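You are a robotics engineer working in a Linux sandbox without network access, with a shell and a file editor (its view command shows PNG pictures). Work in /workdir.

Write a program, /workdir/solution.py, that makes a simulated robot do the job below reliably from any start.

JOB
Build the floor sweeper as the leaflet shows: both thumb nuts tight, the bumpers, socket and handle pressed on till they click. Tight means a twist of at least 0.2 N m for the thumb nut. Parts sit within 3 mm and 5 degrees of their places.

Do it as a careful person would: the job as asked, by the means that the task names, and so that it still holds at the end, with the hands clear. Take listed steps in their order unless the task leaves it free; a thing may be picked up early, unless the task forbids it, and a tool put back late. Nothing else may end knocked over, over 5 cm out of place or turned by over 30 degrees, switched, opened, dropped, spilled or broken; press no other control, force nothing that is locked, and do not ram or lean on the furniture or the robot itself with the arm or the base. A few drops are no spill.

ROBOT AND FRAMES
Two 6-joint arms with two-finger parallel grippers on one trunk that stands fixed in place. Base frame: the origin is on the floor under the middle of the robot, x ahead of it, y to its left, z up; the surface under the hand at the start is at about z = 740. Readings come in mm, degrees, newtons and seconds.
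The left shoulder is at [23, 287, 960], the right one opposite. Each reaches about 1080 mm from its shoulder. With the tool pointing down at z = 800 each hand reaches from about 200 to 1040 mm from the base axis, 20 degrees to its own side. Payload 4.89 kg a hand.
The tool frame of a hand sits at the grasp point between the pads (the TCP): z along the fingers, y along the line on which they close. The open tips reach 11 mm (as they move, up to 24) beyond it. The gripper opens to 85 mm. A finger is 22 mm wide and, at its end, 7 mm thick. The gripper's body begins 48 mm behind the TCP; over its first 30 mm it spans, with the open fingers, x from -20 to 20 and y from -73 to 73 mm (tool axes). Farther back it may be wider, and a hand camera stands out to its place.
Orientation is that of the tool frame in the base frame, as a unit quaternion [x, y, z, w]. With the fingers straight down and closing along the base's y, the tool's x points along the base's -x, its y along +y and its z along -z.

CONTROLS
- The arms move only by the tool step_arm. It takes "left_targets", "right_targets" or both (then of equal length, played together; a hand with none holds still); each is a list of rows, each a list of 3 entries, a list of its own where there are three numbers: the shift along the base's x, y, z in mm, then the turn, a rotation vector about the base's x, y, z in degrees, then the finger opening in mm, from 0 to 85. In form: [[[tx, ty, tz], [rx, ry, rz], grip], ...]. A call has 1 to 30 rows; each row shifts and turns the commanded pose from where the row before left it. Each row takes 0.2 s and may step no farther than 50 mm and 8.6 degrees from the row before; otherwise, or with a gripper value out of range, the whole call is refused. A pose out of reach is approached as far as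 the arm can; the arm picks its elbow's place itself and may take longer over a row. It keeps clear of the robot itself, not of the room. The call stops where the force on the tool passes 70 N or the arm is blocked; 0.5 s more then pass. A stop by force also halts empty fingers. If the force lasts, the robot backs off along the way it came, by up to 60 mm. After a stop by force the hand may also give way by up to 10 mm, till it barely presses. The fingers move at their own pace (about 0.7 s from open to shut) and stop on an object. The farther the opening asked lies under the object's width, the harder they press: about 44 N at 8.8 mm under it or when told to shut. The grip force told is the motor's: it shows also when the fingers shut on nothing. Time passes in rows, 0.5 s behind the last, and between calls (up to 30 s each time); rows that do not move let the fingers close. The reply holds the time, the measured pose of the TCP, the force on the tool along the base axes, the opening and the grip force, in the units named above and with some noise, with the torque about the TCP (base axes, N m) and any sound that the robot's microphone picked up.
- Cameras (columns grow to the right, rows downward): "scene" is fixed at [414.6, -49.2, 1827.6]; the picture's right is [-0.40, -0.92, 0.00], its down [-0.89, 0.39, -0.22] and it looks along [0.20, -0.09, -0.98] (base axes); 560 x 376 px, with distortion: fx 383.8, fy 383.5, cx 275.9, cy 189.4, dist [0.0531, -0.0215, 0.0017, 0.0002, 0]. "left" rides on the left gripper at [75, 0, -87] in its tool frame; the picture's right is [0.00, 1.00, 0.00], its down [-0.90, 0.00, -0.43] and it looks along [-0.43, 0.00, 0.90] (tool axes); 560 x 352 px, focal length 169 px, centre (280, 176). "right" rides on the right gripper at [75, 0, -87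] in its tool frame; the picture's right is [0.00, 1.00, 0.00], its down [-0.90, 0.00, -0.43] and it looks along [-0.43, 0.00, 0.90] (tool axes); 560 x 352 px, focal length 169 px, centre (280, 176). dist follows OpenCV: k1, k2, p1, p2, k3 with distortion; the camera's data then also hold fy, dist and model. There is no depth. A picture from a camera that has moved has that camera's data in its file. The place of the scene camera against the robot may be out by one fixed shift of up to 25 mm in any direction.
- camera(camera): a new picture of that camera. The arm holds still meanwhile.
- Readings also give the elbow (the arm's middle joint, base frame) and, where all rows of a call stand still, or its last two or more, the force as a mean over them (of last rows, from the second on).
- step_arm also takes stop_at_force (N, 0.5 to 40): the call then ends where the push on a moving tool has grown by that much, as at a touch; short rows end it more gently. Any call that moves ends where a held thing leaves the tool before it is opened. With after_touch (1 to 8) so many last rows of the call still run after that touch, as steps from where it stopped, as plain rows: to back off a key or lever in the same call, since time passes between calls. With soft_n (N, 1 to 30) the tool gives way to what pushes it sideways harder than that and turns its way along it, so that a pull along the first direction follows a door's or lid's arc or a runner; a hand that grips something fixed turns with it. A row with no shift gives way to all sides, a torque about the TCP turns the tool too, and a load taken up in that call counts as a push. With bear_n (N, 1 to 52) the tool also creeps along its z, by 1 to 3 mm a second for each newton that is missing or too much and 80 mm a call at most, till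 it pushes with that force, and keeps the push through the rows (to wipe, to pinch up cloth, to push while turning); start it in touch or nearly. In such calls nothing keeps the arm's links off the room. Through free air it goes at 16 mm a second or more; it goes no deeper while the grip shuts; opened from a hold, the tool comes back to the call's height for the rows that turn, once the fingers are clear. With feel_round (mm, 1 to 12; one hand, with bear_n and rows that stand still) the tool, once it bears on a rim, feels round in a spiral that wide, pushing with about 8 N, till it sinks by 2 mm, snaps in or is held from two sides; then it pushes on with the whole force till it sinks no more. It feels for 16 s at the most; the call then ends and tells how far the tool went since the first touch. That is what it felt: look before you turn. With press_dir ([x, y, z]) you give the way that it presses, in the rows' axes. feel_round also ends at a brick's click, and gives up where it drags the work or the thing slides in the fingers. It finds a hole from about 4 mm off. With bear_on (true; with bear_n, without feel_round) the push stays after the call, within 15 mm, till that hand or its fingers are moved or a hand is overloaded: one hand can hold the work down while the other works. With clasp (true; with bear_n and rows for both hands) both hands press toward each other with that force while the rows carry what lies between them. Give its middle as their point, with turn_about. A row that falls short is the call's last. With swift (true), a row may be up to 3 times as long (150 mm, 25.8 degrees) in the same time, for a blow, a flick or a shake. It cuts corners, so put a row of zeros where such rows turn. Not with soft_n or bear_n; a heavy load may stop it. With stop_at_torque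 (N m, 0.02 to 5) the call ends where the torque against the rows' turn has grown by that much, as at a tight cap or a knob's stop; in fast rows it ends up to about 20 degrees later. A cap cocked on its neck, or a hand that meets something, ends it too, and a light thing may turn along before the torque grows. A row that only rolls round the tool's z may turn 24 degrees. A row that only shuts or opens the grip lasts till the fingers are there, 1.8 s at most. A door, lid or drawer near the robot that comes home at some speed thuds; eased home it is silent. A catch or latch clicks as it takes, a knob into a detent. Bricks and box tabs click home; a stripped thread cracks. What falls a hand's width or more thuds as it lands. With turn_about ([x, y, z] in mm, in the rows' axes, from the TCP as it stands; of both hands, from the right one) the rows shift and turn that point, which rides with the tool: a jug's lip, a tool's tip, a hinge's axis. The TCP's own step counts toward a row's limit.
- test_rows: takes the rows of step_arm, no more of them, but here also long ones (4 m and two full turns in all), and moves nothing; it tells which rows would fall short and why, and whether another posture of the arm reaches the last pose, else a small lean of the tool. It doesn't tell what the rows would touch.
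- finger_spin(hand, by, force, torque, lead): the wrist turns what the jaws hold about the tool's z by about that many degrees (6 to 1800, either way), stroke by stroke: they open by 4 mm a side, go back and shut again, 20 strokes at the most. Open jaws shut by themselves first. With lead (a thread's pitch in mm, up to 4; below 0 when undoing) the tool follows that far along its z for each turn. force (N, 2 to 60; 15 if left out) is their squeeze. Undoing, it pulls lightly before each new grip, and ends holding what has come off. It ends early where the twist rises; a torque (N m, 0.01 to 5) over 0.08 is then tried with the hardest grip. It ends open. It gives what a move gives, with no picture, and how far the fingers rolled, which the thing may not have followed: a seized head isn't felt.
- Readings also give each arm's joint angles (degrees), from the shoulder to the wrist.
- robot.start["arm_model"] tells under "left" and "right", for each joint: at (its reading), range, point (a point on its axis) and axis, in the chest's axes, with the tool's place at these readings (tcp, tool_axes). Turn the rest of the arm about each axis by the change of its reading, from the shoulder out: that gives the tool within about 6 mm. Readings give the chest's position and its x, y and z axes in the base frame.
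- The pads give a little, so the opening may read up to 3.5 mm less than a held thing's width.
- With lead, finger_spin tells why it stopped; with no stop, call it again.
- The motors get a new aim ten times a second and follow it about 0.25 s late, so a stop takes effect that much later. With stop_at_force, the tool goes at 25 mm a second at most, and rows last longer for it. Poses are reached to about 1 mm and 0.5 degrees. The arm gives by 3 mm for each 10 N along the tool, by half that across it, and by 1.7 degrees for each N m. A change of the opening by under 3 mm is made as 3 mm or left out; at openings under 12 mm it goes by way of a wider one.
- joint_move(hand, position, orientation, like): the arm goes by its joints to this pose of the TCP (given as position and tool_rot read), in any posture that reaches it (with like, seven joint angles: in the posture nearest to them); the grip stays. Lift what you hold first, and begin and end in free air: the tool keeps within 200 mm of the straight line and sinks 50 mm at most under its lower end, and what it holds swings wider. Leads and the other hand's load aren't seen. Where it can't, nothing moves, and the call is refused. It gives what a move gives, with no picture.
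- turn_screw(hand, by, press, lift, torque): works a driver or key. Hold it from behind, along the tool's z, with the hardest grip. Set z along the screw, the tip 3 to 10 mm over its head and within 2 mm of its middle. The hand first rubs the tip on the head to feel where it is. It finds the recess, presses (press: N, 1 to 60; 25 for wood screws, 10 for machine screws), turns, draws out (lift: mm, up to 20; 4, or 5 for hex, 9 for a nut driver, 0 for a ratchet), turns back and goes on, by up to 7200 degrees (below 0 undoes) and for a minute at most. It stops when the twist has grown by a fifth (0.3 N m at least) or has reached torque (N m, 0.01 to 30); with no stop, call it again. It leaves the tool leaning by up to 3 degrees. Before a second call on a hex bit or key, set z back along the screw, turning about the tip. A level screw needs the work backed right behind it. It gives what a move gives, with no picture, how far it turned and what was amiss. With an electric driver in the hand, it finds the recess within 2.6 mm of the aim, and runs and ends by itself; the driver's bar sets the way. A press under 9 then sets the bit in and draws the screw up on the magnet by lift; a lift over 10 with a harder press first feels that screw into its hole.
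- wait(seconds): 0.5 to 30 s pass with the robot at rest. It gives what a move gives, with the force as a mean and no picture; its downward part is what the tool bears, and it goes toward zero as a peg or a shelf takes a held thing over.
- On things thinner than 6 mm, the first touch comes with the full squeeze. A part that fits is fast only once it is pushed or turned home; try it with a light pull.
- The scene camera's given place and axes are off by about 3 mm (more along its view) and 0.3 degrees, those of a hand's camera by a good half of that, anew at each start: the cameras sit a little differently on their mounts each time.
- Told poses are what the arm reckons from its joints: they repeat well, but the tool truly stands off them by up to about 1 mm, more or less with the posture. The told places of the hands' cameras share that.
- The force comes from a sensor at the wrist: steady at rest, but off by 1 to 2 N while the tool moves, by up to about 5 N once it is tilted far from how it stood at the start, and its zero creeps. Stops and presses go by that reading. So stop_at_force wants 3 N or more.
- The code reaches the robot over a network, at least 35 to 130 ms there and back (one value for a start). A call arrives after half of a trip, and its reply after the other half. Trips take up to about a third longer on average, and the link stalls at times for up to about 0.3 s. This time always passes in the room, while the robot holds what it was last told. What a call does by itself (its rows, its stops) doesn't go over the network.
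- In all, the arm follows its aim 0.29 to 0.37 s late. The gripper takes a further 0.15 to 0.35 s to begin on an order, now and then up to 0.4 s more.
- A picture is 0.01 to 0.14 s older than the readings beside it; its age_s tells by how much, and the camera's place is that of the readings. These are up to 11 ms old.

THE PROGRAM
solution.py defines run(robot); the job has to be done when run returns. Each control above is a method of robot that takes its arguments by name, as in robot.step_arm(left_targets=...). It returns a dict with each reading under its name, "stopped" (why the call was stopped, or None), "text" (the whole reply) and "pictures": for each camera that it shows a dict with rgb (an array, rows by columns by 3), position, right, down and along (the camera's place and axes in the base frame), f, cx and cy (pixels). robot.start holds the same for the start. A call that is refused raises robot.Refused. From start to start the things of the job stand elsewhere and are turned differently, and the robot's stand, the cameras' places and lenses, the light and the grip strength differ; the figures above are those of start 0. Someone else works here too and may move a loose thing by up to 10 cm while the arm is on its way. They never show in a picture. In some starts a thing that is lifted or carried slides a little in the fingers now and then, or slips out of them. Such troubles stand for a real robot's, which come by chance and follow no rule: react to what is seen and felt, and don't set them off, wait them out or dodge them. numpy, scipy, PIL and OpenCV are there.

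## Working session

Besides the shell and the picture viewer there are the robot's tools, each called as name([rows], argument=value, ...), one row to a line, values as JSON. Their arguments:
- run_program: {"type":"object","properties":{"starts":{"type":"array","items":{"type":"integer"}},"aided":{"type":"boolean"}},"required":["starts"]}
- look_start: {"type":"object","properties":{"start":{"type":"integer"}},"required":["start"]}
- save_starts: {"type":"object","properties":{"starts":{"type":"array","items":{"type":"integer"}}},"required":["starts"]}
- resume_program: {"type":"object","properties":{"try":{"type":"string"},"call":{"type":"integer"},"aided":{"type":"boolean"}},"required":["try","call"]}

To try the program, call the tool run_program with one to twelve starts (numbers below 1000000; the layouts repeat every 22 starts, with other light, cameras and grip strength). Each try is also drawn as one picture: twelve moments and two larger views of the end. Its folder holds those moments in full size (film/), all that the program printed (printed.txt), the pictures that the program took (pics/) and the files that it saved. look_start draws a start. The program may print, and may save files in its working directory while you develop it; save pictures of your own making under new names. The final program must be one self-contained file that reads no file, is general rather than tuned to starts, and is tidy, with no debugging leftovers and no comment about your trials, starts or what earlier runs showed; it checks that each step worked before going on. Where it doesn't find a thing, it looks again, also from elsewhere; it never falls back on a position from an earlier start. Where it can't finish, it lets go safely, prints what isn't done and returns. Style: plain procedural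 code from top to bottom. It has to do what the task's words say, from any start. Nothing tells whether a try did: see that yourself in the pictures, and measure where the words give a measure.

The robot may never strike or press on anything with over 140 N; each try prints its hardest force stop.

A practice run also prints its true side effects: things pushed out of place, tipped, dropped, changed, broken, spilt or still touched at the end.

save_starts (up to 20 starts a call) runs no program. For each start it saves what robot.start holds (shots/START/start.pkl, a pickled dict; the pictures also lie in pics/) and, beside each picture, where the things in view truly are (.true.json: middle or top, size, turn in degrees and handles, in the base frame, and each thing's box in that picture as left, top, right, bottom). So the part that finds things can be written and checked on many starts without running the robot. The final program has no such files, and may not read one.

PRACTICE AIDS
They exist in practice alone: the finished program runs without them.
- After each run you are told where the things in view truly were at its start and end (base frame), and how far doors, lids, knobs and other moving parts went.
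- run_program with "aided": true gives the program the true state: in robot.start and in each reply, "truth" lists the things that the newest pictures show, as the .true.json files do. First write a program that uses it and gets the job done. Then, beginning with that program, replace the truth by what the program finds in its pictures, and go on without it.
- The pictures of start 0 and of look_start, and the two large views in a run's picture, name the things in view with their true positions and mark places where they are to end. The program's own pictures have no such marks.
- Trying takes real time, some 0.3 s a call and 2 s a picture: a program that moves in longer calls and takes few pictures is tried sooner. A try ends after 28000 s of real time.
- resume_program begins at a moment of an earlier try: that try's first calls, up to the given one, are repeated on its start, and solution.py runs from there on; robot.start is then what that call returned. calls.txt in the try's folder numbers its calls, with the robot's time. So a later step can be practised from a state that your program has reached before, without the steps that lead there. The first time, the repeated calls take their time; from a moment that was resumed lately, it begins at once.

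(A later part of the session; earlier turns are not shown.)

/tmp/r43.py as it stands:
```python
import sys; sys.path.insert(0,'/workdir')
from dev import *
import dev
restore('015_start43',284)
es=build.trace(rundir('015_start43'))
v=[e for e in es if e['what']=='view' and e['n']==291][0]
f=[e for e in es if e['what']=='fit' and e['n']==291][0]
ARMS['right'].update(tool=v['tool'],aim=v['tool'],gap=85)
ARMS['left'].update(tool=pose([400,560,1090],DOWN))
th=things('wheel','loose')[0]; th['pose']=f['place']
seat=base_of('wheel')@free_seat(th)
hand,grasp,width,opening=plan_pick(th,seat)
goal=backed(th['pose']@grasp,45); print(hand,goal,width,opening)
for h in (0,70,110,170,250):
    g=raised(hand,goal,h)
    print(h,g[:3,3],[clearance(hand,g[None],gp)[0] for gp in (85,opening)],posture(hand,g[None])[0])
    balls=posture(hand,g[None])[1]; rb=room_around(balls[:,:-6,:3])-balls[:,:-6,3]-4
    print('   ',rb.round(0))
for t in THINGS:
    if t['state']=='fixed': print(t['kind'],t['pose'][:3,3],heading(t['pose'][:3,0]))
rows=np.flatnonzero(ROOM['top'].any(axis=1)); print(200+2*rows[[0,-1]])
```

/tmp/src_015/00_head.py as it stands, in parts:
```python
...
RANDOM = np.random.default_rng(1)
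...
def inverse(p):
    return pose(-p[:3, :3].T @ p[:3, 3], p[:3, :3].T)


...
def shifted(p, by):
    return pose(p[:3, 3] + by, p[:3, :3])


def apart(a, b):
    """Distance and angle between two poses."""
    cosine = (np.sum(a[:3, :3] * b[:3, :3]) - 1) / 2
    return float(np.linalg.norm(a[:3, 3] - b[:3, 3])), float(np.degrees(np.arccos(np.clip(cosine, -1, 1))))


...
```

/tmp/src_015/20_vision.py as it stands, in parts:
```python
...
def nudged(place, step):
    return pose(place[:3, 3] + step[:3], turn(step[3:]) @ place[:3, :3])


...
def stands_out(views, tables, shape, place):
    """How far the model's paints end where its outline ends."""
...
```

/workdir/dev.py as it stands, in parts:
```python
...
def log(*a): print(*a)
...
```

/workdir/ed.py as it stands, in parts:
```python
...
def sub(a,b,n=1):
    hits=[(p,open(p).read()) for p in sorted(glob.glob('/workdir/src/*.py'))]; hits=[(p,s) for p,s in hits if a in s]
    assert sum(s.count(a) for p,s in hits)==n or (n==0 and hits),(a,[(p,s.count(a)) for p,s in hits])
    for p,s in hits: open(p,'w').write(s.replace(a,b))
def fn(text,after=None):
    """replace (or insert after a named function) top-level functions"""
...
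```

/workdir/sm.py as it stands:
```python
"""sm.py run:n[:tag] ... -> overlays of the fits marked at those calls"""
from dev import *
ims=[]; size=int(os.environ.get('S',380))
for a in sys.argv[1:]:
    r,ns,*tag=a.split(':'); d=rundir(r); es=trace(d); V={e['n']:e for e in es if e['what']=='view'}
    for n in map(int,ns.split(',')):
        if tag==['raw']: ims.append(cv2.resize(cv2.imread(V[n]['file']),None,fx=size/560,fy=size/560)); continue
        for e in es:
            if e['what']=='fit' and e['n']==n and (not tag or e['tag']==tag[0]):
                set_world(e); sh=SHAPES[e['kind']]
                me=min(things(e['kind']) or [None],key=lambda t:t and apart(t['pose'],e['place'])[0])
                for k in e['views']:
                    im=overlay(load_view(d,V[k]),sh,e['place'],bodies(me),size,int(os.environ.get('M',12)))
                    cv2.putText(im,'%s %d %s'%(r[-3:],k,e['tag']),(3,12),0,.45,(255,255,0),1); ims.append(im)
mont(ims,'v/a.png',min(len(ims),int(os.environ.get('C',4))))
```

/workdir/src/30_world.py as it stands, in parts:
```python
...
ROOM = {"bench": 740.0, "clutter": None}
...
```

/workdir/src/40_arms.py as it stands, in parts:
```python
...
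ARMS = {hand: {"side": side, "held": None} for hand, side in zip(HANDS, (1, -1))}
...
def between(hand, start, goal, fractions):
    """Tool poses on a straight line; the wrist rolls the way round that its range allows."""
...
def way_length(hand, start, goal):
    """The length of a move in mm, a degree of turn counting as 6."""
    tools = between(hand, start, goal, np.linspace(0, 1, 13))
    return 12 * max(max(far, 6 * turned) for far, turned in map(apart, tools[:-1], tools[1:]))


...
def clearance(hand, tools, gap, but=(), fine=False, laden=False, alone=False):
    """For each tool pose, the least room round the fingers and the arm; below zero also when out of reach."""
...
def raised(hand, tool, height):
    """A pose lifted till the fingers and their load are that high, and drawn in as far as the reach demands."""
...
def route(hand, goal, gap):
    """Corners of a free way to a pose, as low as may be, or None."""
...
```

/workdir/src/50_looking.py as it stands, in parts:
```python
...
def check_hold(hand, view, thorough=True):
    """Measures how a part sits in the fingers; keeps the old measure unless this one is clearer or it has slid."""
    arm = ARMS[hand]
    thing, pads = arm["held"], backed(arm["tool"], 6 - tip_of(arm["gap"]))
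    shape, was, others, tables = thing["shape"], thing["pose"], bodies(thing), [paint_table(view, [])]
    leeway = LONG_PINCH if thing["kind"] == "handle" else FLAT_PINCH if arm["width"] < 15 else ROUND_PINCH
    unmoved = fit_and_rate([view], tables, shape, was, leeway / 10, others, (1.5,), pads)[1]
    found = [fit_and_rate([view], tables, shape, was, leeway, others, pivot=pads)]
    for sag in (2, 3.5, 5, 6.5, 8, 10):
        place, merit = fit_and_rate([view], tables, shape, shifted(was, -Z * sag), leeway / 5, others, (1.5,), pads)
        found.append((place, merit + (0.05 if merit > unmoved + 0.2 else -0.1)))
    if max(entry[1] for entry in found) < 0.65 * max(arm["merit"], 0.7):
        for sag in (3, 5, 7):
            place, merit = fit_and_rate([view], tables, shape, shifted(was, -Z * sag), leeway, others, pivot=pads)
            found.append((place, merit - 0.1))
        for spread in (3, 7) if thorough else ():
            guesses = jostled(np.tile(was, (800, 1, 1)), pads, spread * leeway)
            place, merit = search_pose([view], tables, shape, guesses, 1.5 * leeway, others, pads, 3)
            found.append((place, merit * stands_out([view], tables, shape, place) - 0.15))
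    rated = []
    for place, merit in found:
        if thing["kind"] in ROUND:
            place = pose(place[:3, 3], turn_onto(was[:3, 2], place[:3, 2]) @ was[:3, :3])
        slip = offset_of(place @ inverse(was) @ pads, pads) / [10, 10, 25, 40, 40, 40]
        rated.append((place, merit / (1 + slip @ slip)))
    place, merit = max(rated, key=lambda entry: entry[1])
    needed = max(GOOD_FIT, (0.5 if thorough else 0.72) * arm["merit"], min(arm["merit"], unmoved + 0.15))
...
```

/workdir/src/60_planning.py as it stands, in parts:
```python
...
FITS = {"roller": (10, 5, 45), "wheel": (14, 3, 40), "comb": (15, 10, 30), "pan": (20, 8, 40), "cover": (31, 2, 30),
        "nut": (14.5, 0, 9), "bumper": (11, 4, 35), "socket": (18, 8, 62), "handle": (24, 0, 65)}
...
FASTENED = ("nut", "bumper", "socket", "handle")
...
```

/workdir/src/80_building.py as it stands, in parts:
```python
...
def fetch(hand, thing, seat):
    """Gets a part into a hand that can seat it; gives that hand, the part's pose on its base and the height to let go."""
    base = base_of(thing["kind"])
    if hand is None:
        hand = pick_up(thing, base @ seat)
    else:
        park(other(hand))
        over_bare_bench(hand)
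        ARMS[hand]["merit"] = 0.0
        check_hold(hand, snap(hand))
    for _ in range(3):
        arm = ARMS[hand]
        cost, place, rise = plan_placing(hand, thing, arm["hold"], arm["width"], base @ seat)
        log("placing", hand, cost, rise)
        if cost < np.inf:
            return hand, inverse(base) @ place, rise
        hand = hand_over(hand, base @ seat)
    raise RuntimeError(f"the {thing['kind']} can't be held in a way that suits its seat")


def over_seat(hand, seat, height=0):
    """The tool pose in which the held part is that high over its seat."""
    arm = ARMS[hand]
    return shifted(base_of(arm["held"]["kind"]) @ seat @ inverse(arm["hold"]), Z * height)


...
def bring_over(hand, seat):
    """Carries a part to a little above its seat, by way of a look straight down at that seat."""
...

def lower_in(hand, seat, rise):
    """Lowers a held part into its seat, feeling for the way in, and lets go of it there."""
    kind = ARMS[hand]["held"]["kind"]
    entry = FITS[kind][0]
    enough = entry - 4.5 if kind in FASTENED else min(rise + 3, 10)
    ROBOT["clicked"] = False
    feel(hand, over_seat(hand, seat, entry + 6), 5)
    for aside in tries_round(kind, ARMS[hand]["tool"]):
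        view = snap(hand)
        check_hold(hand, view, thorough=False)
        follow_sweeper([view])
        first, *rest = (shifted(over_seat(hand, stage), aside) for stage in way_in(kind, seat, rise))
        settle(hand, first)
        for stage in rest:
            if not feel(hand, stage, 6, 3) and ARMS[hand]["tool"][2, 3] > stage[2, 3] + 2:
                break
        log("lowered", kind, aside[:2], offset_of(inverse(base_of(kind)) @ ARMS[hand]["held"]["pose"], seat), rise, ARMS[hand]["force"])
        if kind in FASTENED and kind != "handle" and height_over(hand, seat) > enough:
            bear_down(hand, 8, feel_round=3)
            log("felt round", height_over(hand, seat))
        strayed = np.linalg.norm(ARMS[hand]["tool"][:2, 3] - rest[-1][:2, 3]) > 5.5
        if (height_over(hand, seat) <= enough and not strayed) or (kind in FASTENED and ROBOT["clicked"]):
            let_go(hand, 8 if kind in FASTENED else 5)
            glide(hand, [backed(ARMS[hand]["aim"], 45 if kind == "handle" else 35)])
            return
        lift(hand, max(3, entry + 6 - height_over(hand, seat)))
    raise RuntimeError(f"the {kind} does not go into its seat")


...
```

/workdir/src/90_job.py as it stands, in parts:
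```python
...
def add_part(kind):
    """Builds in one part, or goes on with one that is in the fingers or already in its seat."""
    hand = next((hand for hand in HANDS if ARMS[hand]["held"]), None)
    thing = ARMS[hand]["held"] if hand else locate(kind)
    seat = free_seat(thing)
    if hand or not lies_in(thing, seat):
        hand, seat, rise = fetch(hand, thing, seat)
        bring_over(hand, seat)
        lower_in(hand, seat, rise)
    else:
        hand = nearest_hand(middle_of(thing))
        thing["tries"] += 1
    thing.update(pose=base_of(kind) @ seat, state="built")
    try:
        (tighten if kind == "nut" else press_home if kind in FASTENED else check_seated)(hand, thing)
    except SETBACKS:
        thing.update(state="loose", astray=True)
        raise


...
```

```bash
cd /workdir && M=25 python3 sm.py 015_start33:281:hold 015_start44:257:hold 015_start38:92,95:hold 015_start41:145,148:hold 015_start35:286:hold 015_start39:331:hold; grep -A7 -e 'start33 251' -e 'start44 226' /tmp/t13.out | cut -c1-150
```

```text
015_start33 251 wheel refind -0.1 -0.3 -0.6 tilt 31.2/121 [0.89 0.89]
253 take 0.2 0.1 -0.5 tilt 31.2/121 m 0.69
261 hold 0.2 0.1 -1.5 tilt 31.2/121 0.57 0.72 0 -> 0.4 0.1 -1.4 tilt 32.8/121 [-0.2 -0. -0. -0. 1.5 0. ]
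264 hold -2.4 -0.6 0.3 tilt 31.9/60 0.28 0.31 0
267 take -1.8 -1.2 0.8 tilt 32.0/60 m 0.44
276 hold -1.8 -1.2 0.8 tilt 32.0/60 0.39 0.46 0 -> -1.5 -1.0 0.8 tilt 32.0/60 [0.3 0.1 0.2 0. 0. 0. ]
281 hold -0.9 -1.6 1.0 tilt 89.6/11 0.37 0.75 4 -> -0.9 -1.6 -5.5 tilt 89.6/11 [-0.6 0.1 6.5 0. 0. 0. ]
285 hold 0.2 -3.4 -4.8 tilt 88.7/16 0.25 0.34 0
--
015_start44 226 wheel refind 0.2 0.2 0.2 tilt 31.1/121 [0.84 0.84]
229 take 0.2 -0.0 0.1 tilt 31.0/121 m 0.66
237 hold 0.2 -0.0 0.1 tilt 31.0/121 0.39 0.42 0 -> 0.3 0.0 0.4 tilt 31.3/121 [-0.2 0. -0.2 -0. 0.3 0. ]
241 hold -0.1 -0.6 0.2 tilt 52.0/92 0.59 0.72 0 -> -0.3 -0.7 -0.2 tilt 52.1/92 [ 0.3 0.2 0.3 0.1 -0.1 -0.1]
244 take -0.2 -0.4 -0.1 tilt 52.1/92 m 0.29
252 hold 0.8 -0.6 0.9 tilt 52.1/91 0.38 0.62 0 -> 0.6 0.2 1.2 tilt 52.1/91 [ 0.7 -0.1 0.5 -0. 0. -0. ]
257 hold 0.4 0.4 0.0 tilt 80.4/27 0.27 0.62 3 -> 0.4 0.4 -5.0 tilt 80.4/27 [ 0.4 -0.8 4.9 0. 0. -0. ]
260 hold -2.0 -0.3 -4.3 tilt 90.0/30 0.28 0.29 0
```

View /workdir/v/a.png

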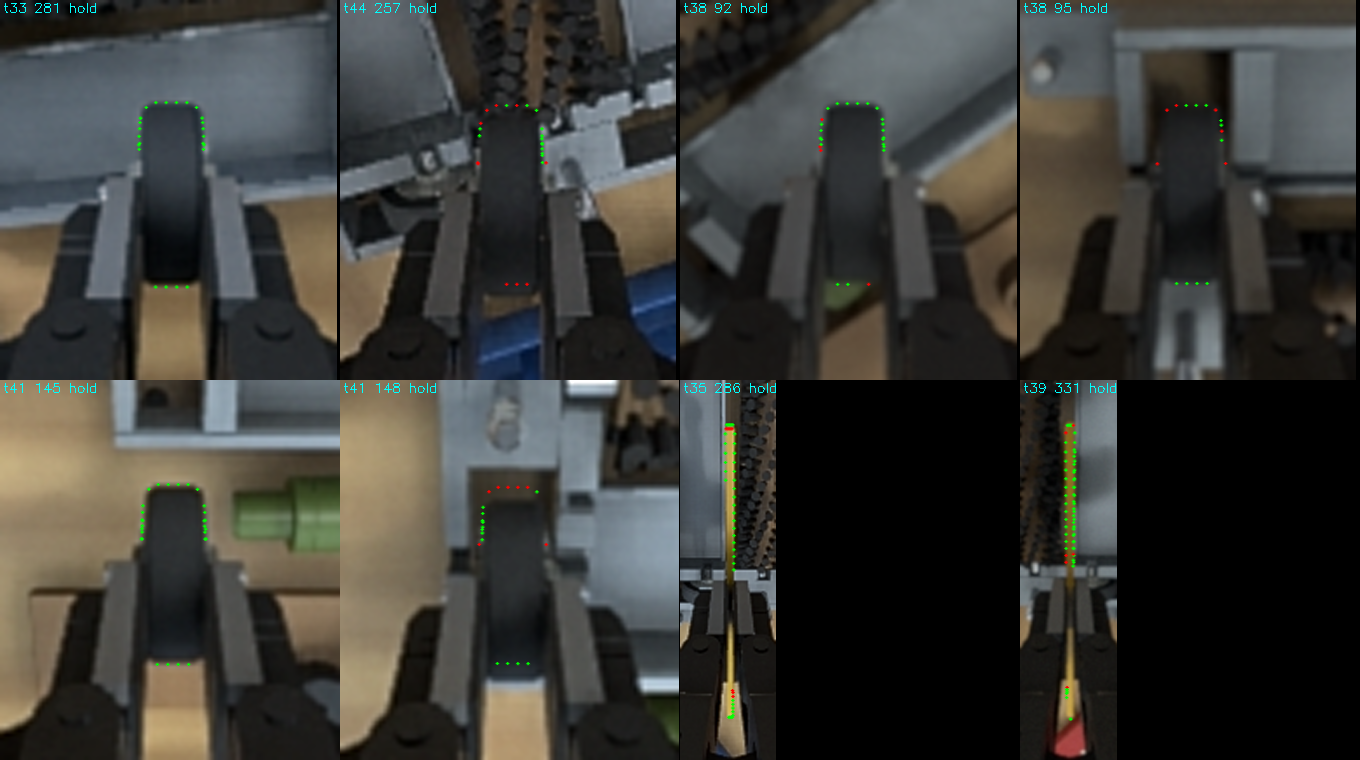

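```bash
cd /workdir && cat > /tmp/p.py <<'E'
import sys; sys.path.insert(0,'/workdir')
from ed import *
sub('for sag in (2, 3.5, 5, 6.5, 8, 10):','for sag in (2, 3.5, 5, 6.5):')
sub('''        for sag in (3, 5, 7):''','''        for sag in (3, 5, 7, 9):''')
sub('found.append((place, merit - 0.1))','found.append((place, merit - 0.2))')
sub('stands_out([view], tables, shape, place) - 0.15))','stands_out([view], tables, shape, place) - 0.3))')
sub('''            return hand, inverse(base) @ place, rise
''','''            return hand, inverse(base) @ place, (place @ inverse(arm["hold"]))[2, 3] + rise
''')
sub('gives that hand, the part\'s pose on its base and the height to let go."""','gives that hand, the part\'s seat and the tool\'s lowest height."""')
sub('''        hand, seat, rise = fetch(hand, thing, seat)
        bring_over(hand, seat)
        lower_in(hand, seat, rise)''','''        hand, seat, lowest = fetch(hand, thing, seat)
        bring_over(hand, seat)
        lower_in(hand, seat, lowest)''')
sub('def lower_in(hand, seat, rise):','def lower_in(hand, seat, lowest):')
sub('''    enough = entry - 4.5 if kind in FASTENED else min(rise + 3, 10)
''','')
sub('''        first, *rest = (shifted(over_seat''','''        rise = np.clip(round(lowest - over_seat(hand, seat)[2, 3]), 0, FITS[kind][1])
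        enough = entry - 4.5 if kind in FASTENED else min(rise + 3, 10)
        first, *rest = (shifted(over_seat''')
E
python3 /tmp/p.py; sed -n '/^def lower_in/,/^# ---/p' src/80_building.py; python3 t9.py socket 015_start33; python3 t9.py bumper 015_start44 015_start35 | cut -c1-120
```

```text
def lower_in(hand, seat, lowest):
    """Lowers a held part into its seat, feeling for the way in, and lets go of it there."""
    kind = ARMS[hand]["held"]["kind"]
    entry = FITS[kind][0]
    ROBOT["clicked"] = False
    feel(hand, over_seat(hand, seat, entry + 6), 5)
    for aside in tries_round(kind, ARMS[hand]["tool"]):
        view = snap(hand)
        check_hold(hand, view, thorough=False)
        follow_sweeper([view])
        rise = np.clip(round(lowest - over_seat(hand, seat)[2, 3]), 0, FITS[kind][1])
        enough = entry - 4.5 if kind in FASTENED else min(rise + 3, 10)
        first, *rest = (shifted(over_seat(hand, stage), aside) for stage in way_in(kind, seat, rise))
        settle(hand, first)
        for stage in rest:
            if not feel(hand, stage, 6, 3) and ARMS[hand]["tool"][2, 3] > stage[2, 3] + 2:
                break
        log("lowered", kind, aside[:2], offset_of(inverse(base_of(kind)) @ ARMS[hand]["held"]["pose"], seat), rise, ARMS[hand]["force"])
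        if kind in FASTENED and kind != "handle" and height_over(hand, seat) > enough:
            bear_down(hand, 8, feel_round=3)
            log("felt round", height_over(hand, seat))
        strayed = np.linalg.norm(ARMS[hand]["tool"][:2, 3] - rest[-1][:2, 3]) > 5.5
        if (height_over(hand, seat) <= enough and not strayed) or (kind in FASTENED and ROBOT["clicked"]):
            let_go(hand, 8 if kind in FASTENED else 5)
            glide(hand, [backed(ARMS[hand]["aim"], 45 if kind == "handle" else 35)])
            return
        lift(hand, max(3, entry + 6 - height_over(hand, seat)))
    raise RuntimeError(f"the {kind} does not go into its seat")


# ---------------------------------------------------------------- checking and fastening
015_start33 785 socket ok |  -0.9   0.1   0.2 tilt 90.0/90 | [0.84 0.99] 1.9s | take  -1.1  -0.3   0.2 tilt 89.9/90 m 0.85
015_start33 816 socket ok |  -0.3  -0.0  -0.3 tilt  0.0/0 | [0.51 0.62] 1.8s
015_start33 844 socket ok |  -7.5   0.1   0.2 tilt 20.0/0 | [0.41 0.44] 1.9s
015_start33 1247 socket NO |  -7.9   0.0  -3.8 tilt 29.6/0 | [0.53 0.53] 1.5s
015_start33 1350 socket ok |  -0.5  -0.0  -0.3 tilt  0.0/0 | [0.45 0.6 ] 1.9s
015_start44 526 bumper ok |  -0.5  -0.1   0.1 tilt  0.0/0 | [0.75 0.9 ] 1.1s | take   0.1  -0.3   0.0 tilt  0.1/0 m 0.71
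015_start44 564 bumper ok |   0.4   0.5  -0.0 tilt  0.0/0 | [0.94 1.04] 0.8s | take  -0.8   0.0  -0.0 tilt  0.1/0 m 0.91
015_start44 589 bumper ok |  -0.4   0.4  -0.2 tilt  0.1/0 | [0.6 0.6] 0.8s | take  -0.7   1.2  -0.1 tilt  0.0/0 m 0.71
015_start44 620 bumper NO |  -8.5   3.2  -0.0 tilt  nan/0 | [0.29 0.29] 0.8s
015_start44 852 bumper NO | -513.2 -72.9  -0.3 tilt 74.4/0 | [0.09 0.09] 0.7s
015_start44 1077 bumper ok | -284.7 445.8   4.6 tilt 69.8/0 | [0.33 0.34] 0.6s
015_start35 533 bumper ok |  -0.8  -0.7   0.1 tilt  0.0/0 | [0.74 0.88] 1.4s | take  -0.1  -0.6   0.1 tilt  0.0/0 m 0.64
015_start35 569 bumper ok |  -0.9   0.7   0.1 tilt  0.0/0 | [0.87 1.04] 1.3s | take   0.7   0.2   0.0 tilt  0.0/0 m 0.83
015_start35 604 bumper ok |  -0.0  -0.8   0.1 tilt  0.7/0 | [0.55 0.55] 1.4s
015_start35 621 bumper ok |  -1.6   0.5   0.4 tilt  0.4/0 | [0.62 0.62] 1.2s
015_start35 638 bumper ok |   0.4  -1.1   0.0 tilt  0.5/0 | [0.63 0.63] 1.1s
015_start35 657 bumper ok |   0.7   0.8   0.4 tilt  1.4/0 | [0.62 0.62] 1.0s
015_start35 675 bumper ok |  -0.2   1.0   0.1 tilt  0.2/0 | [0.59 0.59] 1.1s
015_start35 692 bumper ok |   1.0   0.1   0.3 tilt  2.3/0 | [0.55 0.55] 1.1s
015_start35 709 bumper ok |  -0.5   0.3   0.2 tilt  0.7/0 | [0.62 0.62] 0.9s
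015_start35 726 bumper ok |  -0.8  -0.7  -1.3 tilt  5.1/0 | [0.58 0.58] 0.9s
/workdir/t9.py:13: RuntimeWarning: invalid value encountered in arccos
  u=unit(ax*[1,1,0]); tilt=np.degrees(np.arccos(abs(place[2,2])))
```

```bash
cd /workdir && python3 build.py dev && python3 /tmp/r43.py | head -8 && cat >> /tmp/r43.py <<'E'
print(route(hand,goal,opening))
E
python3 /tmp/r43.py | grep -i route
```

```text
2101 lines
   pick option right 6.216290125029934 7.832805713166114 1 38 14 0.6010089938463352 [-0.07 -0.23 -0.97]
   pick option right 6.414037903029215 7.816581001207477 1 38 14 0.748016357421875 [-0.05 -0.24 -0.97]
   pick option right 6.729325025136473 7.696659603493899 1 38 14 1.2133048545638303 [-0.08 -0.24 -0.97]
right [[   0.92   -0.39   -0.08  919.35]
 [  -0.4    -0.88   -0.24 -263.26]
 [   0.02    0.25   -0.97  813.64]
 [   0.      0.      0.      1.  ]] 38 52
0 [ 919.35 -263.26  813.64] [np.float64(7.4467926025390625), np.float64(7.4467926025390625)] [4.09]
NO ROUTE right [ 928.9 -217.7  870.8] [ 919.35 -263.26  813.64] [np.float64(19.825827447010873), np.float64(7.4467926025390625)]
```

```bash
cd /workdir && grep -h '] route ' runs/015*/log.txt | awk '{a=$5; k=(a<6)?a:(a<12)?"6-11":(a<30)?"12-29":"30+"; c[k]++} END{for(k in c) print k,c[k]}' | sort -n; grep -c 'NO ROUTE' runs/015*/log.txt; cat > /tmp/p.py <<'E'
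import sys; sys.path.insert(0,'/workdir')
from ed import *
fn('''
def leg_is_free(hand, a, b, gaps, ends, wanted):
    """Whether a straight leg has the room wanted; near the (pose, room) ends of the whole way it needs less."""
    tools, need = between(hand, a, b, np.linspace(0, 1, 2 + int(way_length(hand, a, b) / 18))), wanted
    for end, room in ends:
        gone = np.linalg.norm(tools[:, :3, 3] - end[:3, 3], axis=1)
        need = np.minimum(need, max(room, -5) - 2 + np.maximum(0, gone - 40) * wanted / 150)
    return all(np.all(clearance(hand, tools, gap, laden=True) >= need) for gap in gaps)


def route(hand, goal, gap):
    """Corners of a free way to a pose, or None: over the top if that is free, else grown from both its ends."""
    start, gaps = ARMS[hand]["aim"], {round(gap), round(ARMS[hand]["gap"])}
    ends = [(end, min(clearance(hand, end[None], g, laden=True)[0] for g in gaps)) for end in (start, goal)]
    for height in [0] * (apart(start, goal)[0] < 90) + [70, 110, 170, 250, 330]:
        corners = [start, raised(hand, start, height), raised(hand, goal, height), goal]
        if all(leg_is_free(hand, a, b, gaps, ends, 24) for a, b in itertools.pairwise(corners)):
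            log("route", hand, 0, height)
            return [b for a, b in itertools.pairwise(corners) if b is goal or max(apart(a, b)) > 0.5]
    ways = ([[start]], [[goal]])
    for attempt in range(1200 * (ends[1][1] > -7)):
        side = int(len(ways[1]) < len(ways[0]))
        way, size = ways[side][RANDOM.integers(len(ways[side]))], RANDOM.uniform(0.1, 1)
        corner = nudged(way[-1], size * RANDOM.normal([-40, 0, 40, 0, 0, 0], [80, 80, 40, 12, 12, 30]))
        corner, wanted = raised(hand, corner, RANDOM.uniform(0, 330) * size), max(6.0, 24 - attempt / 15)
        if corner[2, 3] < ROOM["bench"] + 500 and leg_is_free(hand, way[-1], corner, gaps, ends, wanted):
            ways[side].append(way + [corner])
            forth, back = ways[0][-1], ways[1][-1]
            if leg_is_free(hand, forth[-1], back[-1], gaps, ends, wanted):
                log("route", hand, attempt + 1, len(forth), len(back))
                return forth[1:] + back[::-1]
    log("NO ROUTE", hand, start[:3, 3], goal[:3, 3], [room for _, room in ends])
    return None
''',after='raised')
E
python3 /tmp/p.py; python3 --version; cat >> /tmp/r43.py <<'E'
for k in range(8):
    t0=time.time(); r=route(hand,goal,opening); print('route time',time.time()-t0, r and [c[:3,3].round(0) for c in r])
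E
python3 /tmp/r43.py | grep -i route
```

```text
0 2246
1 218
2 37
3 72
4 20
5 8
6-11 15
12-29 19
30+ 20
runs/015_start33/log.txt:4
runs/015_start34/log.txt:0
runs/015_start35/log.txt:0
runs/015_start36/log.txt:0
runs/015_start37/log.txt:0
runs/015_start38/log.txt:0
runs/015_start39/log.txt:2
runs/015_start40/log.txt:0
runs/015_start41/log.txt:0
runs/015_start42/log.txt:0
runs/015_start43/log.txt:9
runs/015_start44/log.txt:3
Python 3.13.15
route right 142 5 4
route right 77 5 5
route time 1.1968879699707031 [array([ 931., -225.,  896.]), array([ 923., -244.,  917.]), array([ 926., -199.,  922.]), array([ 917., -172.,  952.]), array([ 809., -297., 1040.]), array([ 884., -346., 1015.]), array([ 897., -369.,  911.]), array([ 926., -299.,  853.]), array([ 919., -263.,  814.])]
route right 125 4 4
route time 1.6563150882720947 [array([ 941., -222.,  954.]), array([ 943., -237.,  999.]), array([ 932., -302., 1020.]), array([ 932., -301.,  935.]), array([ 888., -313.,  915.]), array([ 928., -294.,  855.]), array([ 919., -263.,  814.])]
route right 174 6 4
route time 1.9872016906738281 [array([ 928., -212.,  873.]), array([ 927., -195.,  888.]), array([832., -93., 940.]), array([ 805., -200.,  965.]), array([ 734., -203., 1023.]), array([ 925., -333.,  930.]), array([ 928., -295.,  870.]), array([ 950., -285.,  837.]), array([ 919., -263.,  814.])]
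route right 121 7 6
route time 1.6244621276855469 [array([ 924., -186.,  885.]), array([ 922., -179.,  901.]), array([ 917., -156.,  908.]), array([ 836., -140.,  899.]), array([ 708., -135.,  941.]), array([ 686., -166.,  944.]), array([ 872., -213., 1006.]), array([ 893., -274.,  988.]), array([ 924., -251.,  955.]), array([ 946., -345.,  901.]), array([ 946., -354.,  897.]), array([ 919., -263.,  814.])]
route right 45 5 5
route time 0.5609414577484131 [array([ 928., -216.,  877.]), array([ 927., -182.,  947.]), array([ 936., -174.,  973.]), array([ 921., -175.,  975.]), array([ 813., -277., 1010.]), array([ 866., -320., 1019.]), array([ 932., -355.,  971.]), array([ 898., -318.,  828.]), array([ 919., -263.,  814.])]
route right 74 6 4
route time 0.9034028053283691 [array([905., -69., 999.]), array([ 919.,  -99., 1009.]), array([ 932.,  -74., 1002.]), array([ 928.,  -87., 1028.]), array([ 937.,  -62., 1063.]), array([ 970., -284.,  900.]), array([ 957., -284.,  893.]), array([ 924., -225.,  841.]), array([ 919., -263.,  814.])]
route right 133 4 3
route time 1.082685947418213 [array([ 919., -227.,  868.]), array([ 952., -209.,  896.]), array([ 873., -320., 1034.]), array([ 922., -323.,  928.]), array([ 930., -253.,  825.]), array([ 919., -263.,  814.])]
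route right 76 3 4
route time 0.6649091243743896 [array([ 917., -233.,  996.]), array([ 927., -269., 1071.]), array([ 950., -333.,  855.]), array([ 955., -319.,  848.]), array([ 923., -296.,  816.]), array([ 919., -263.,  814.])]
```

```bash
cd /workdir && cat > /tmp/p.py <<'E'
import sys; sys.path.insert(0,'/workdir')
from ed import *
sub('np.linspace(0, 1, 2 + int(way_length(hand, a, b) / 18))), wanted','np.linspace(0, 1, 2 + int(way_length(hand, a, b) / wanted / 0.7))[1:]), wanted')
sub('max(6.0, 24 - attempt / 15)','max(6.0, 18 - attempt / 30)')
sub('for a, b in itertools.pairwise(corners)):','for a, b in zip(corners, corners[1:])):')
sub('for a, b in itertools.pairwise(corners) if','for a, b in zip(corners, corners[1:]) if')
E
python3 /tmp/p.py; python3 /tmp/r43.py | grep -i 'route r\|NO R'; python3 build.py dev
```

```text
route right 142 5 4
route right 64 5 5
route right 46 3 3
route right 17 3 3
route right 101 6 6
route right 112 4 5
route right 37 3 4
route right 119 5 3
route right 75 6 4
2105 lines
```

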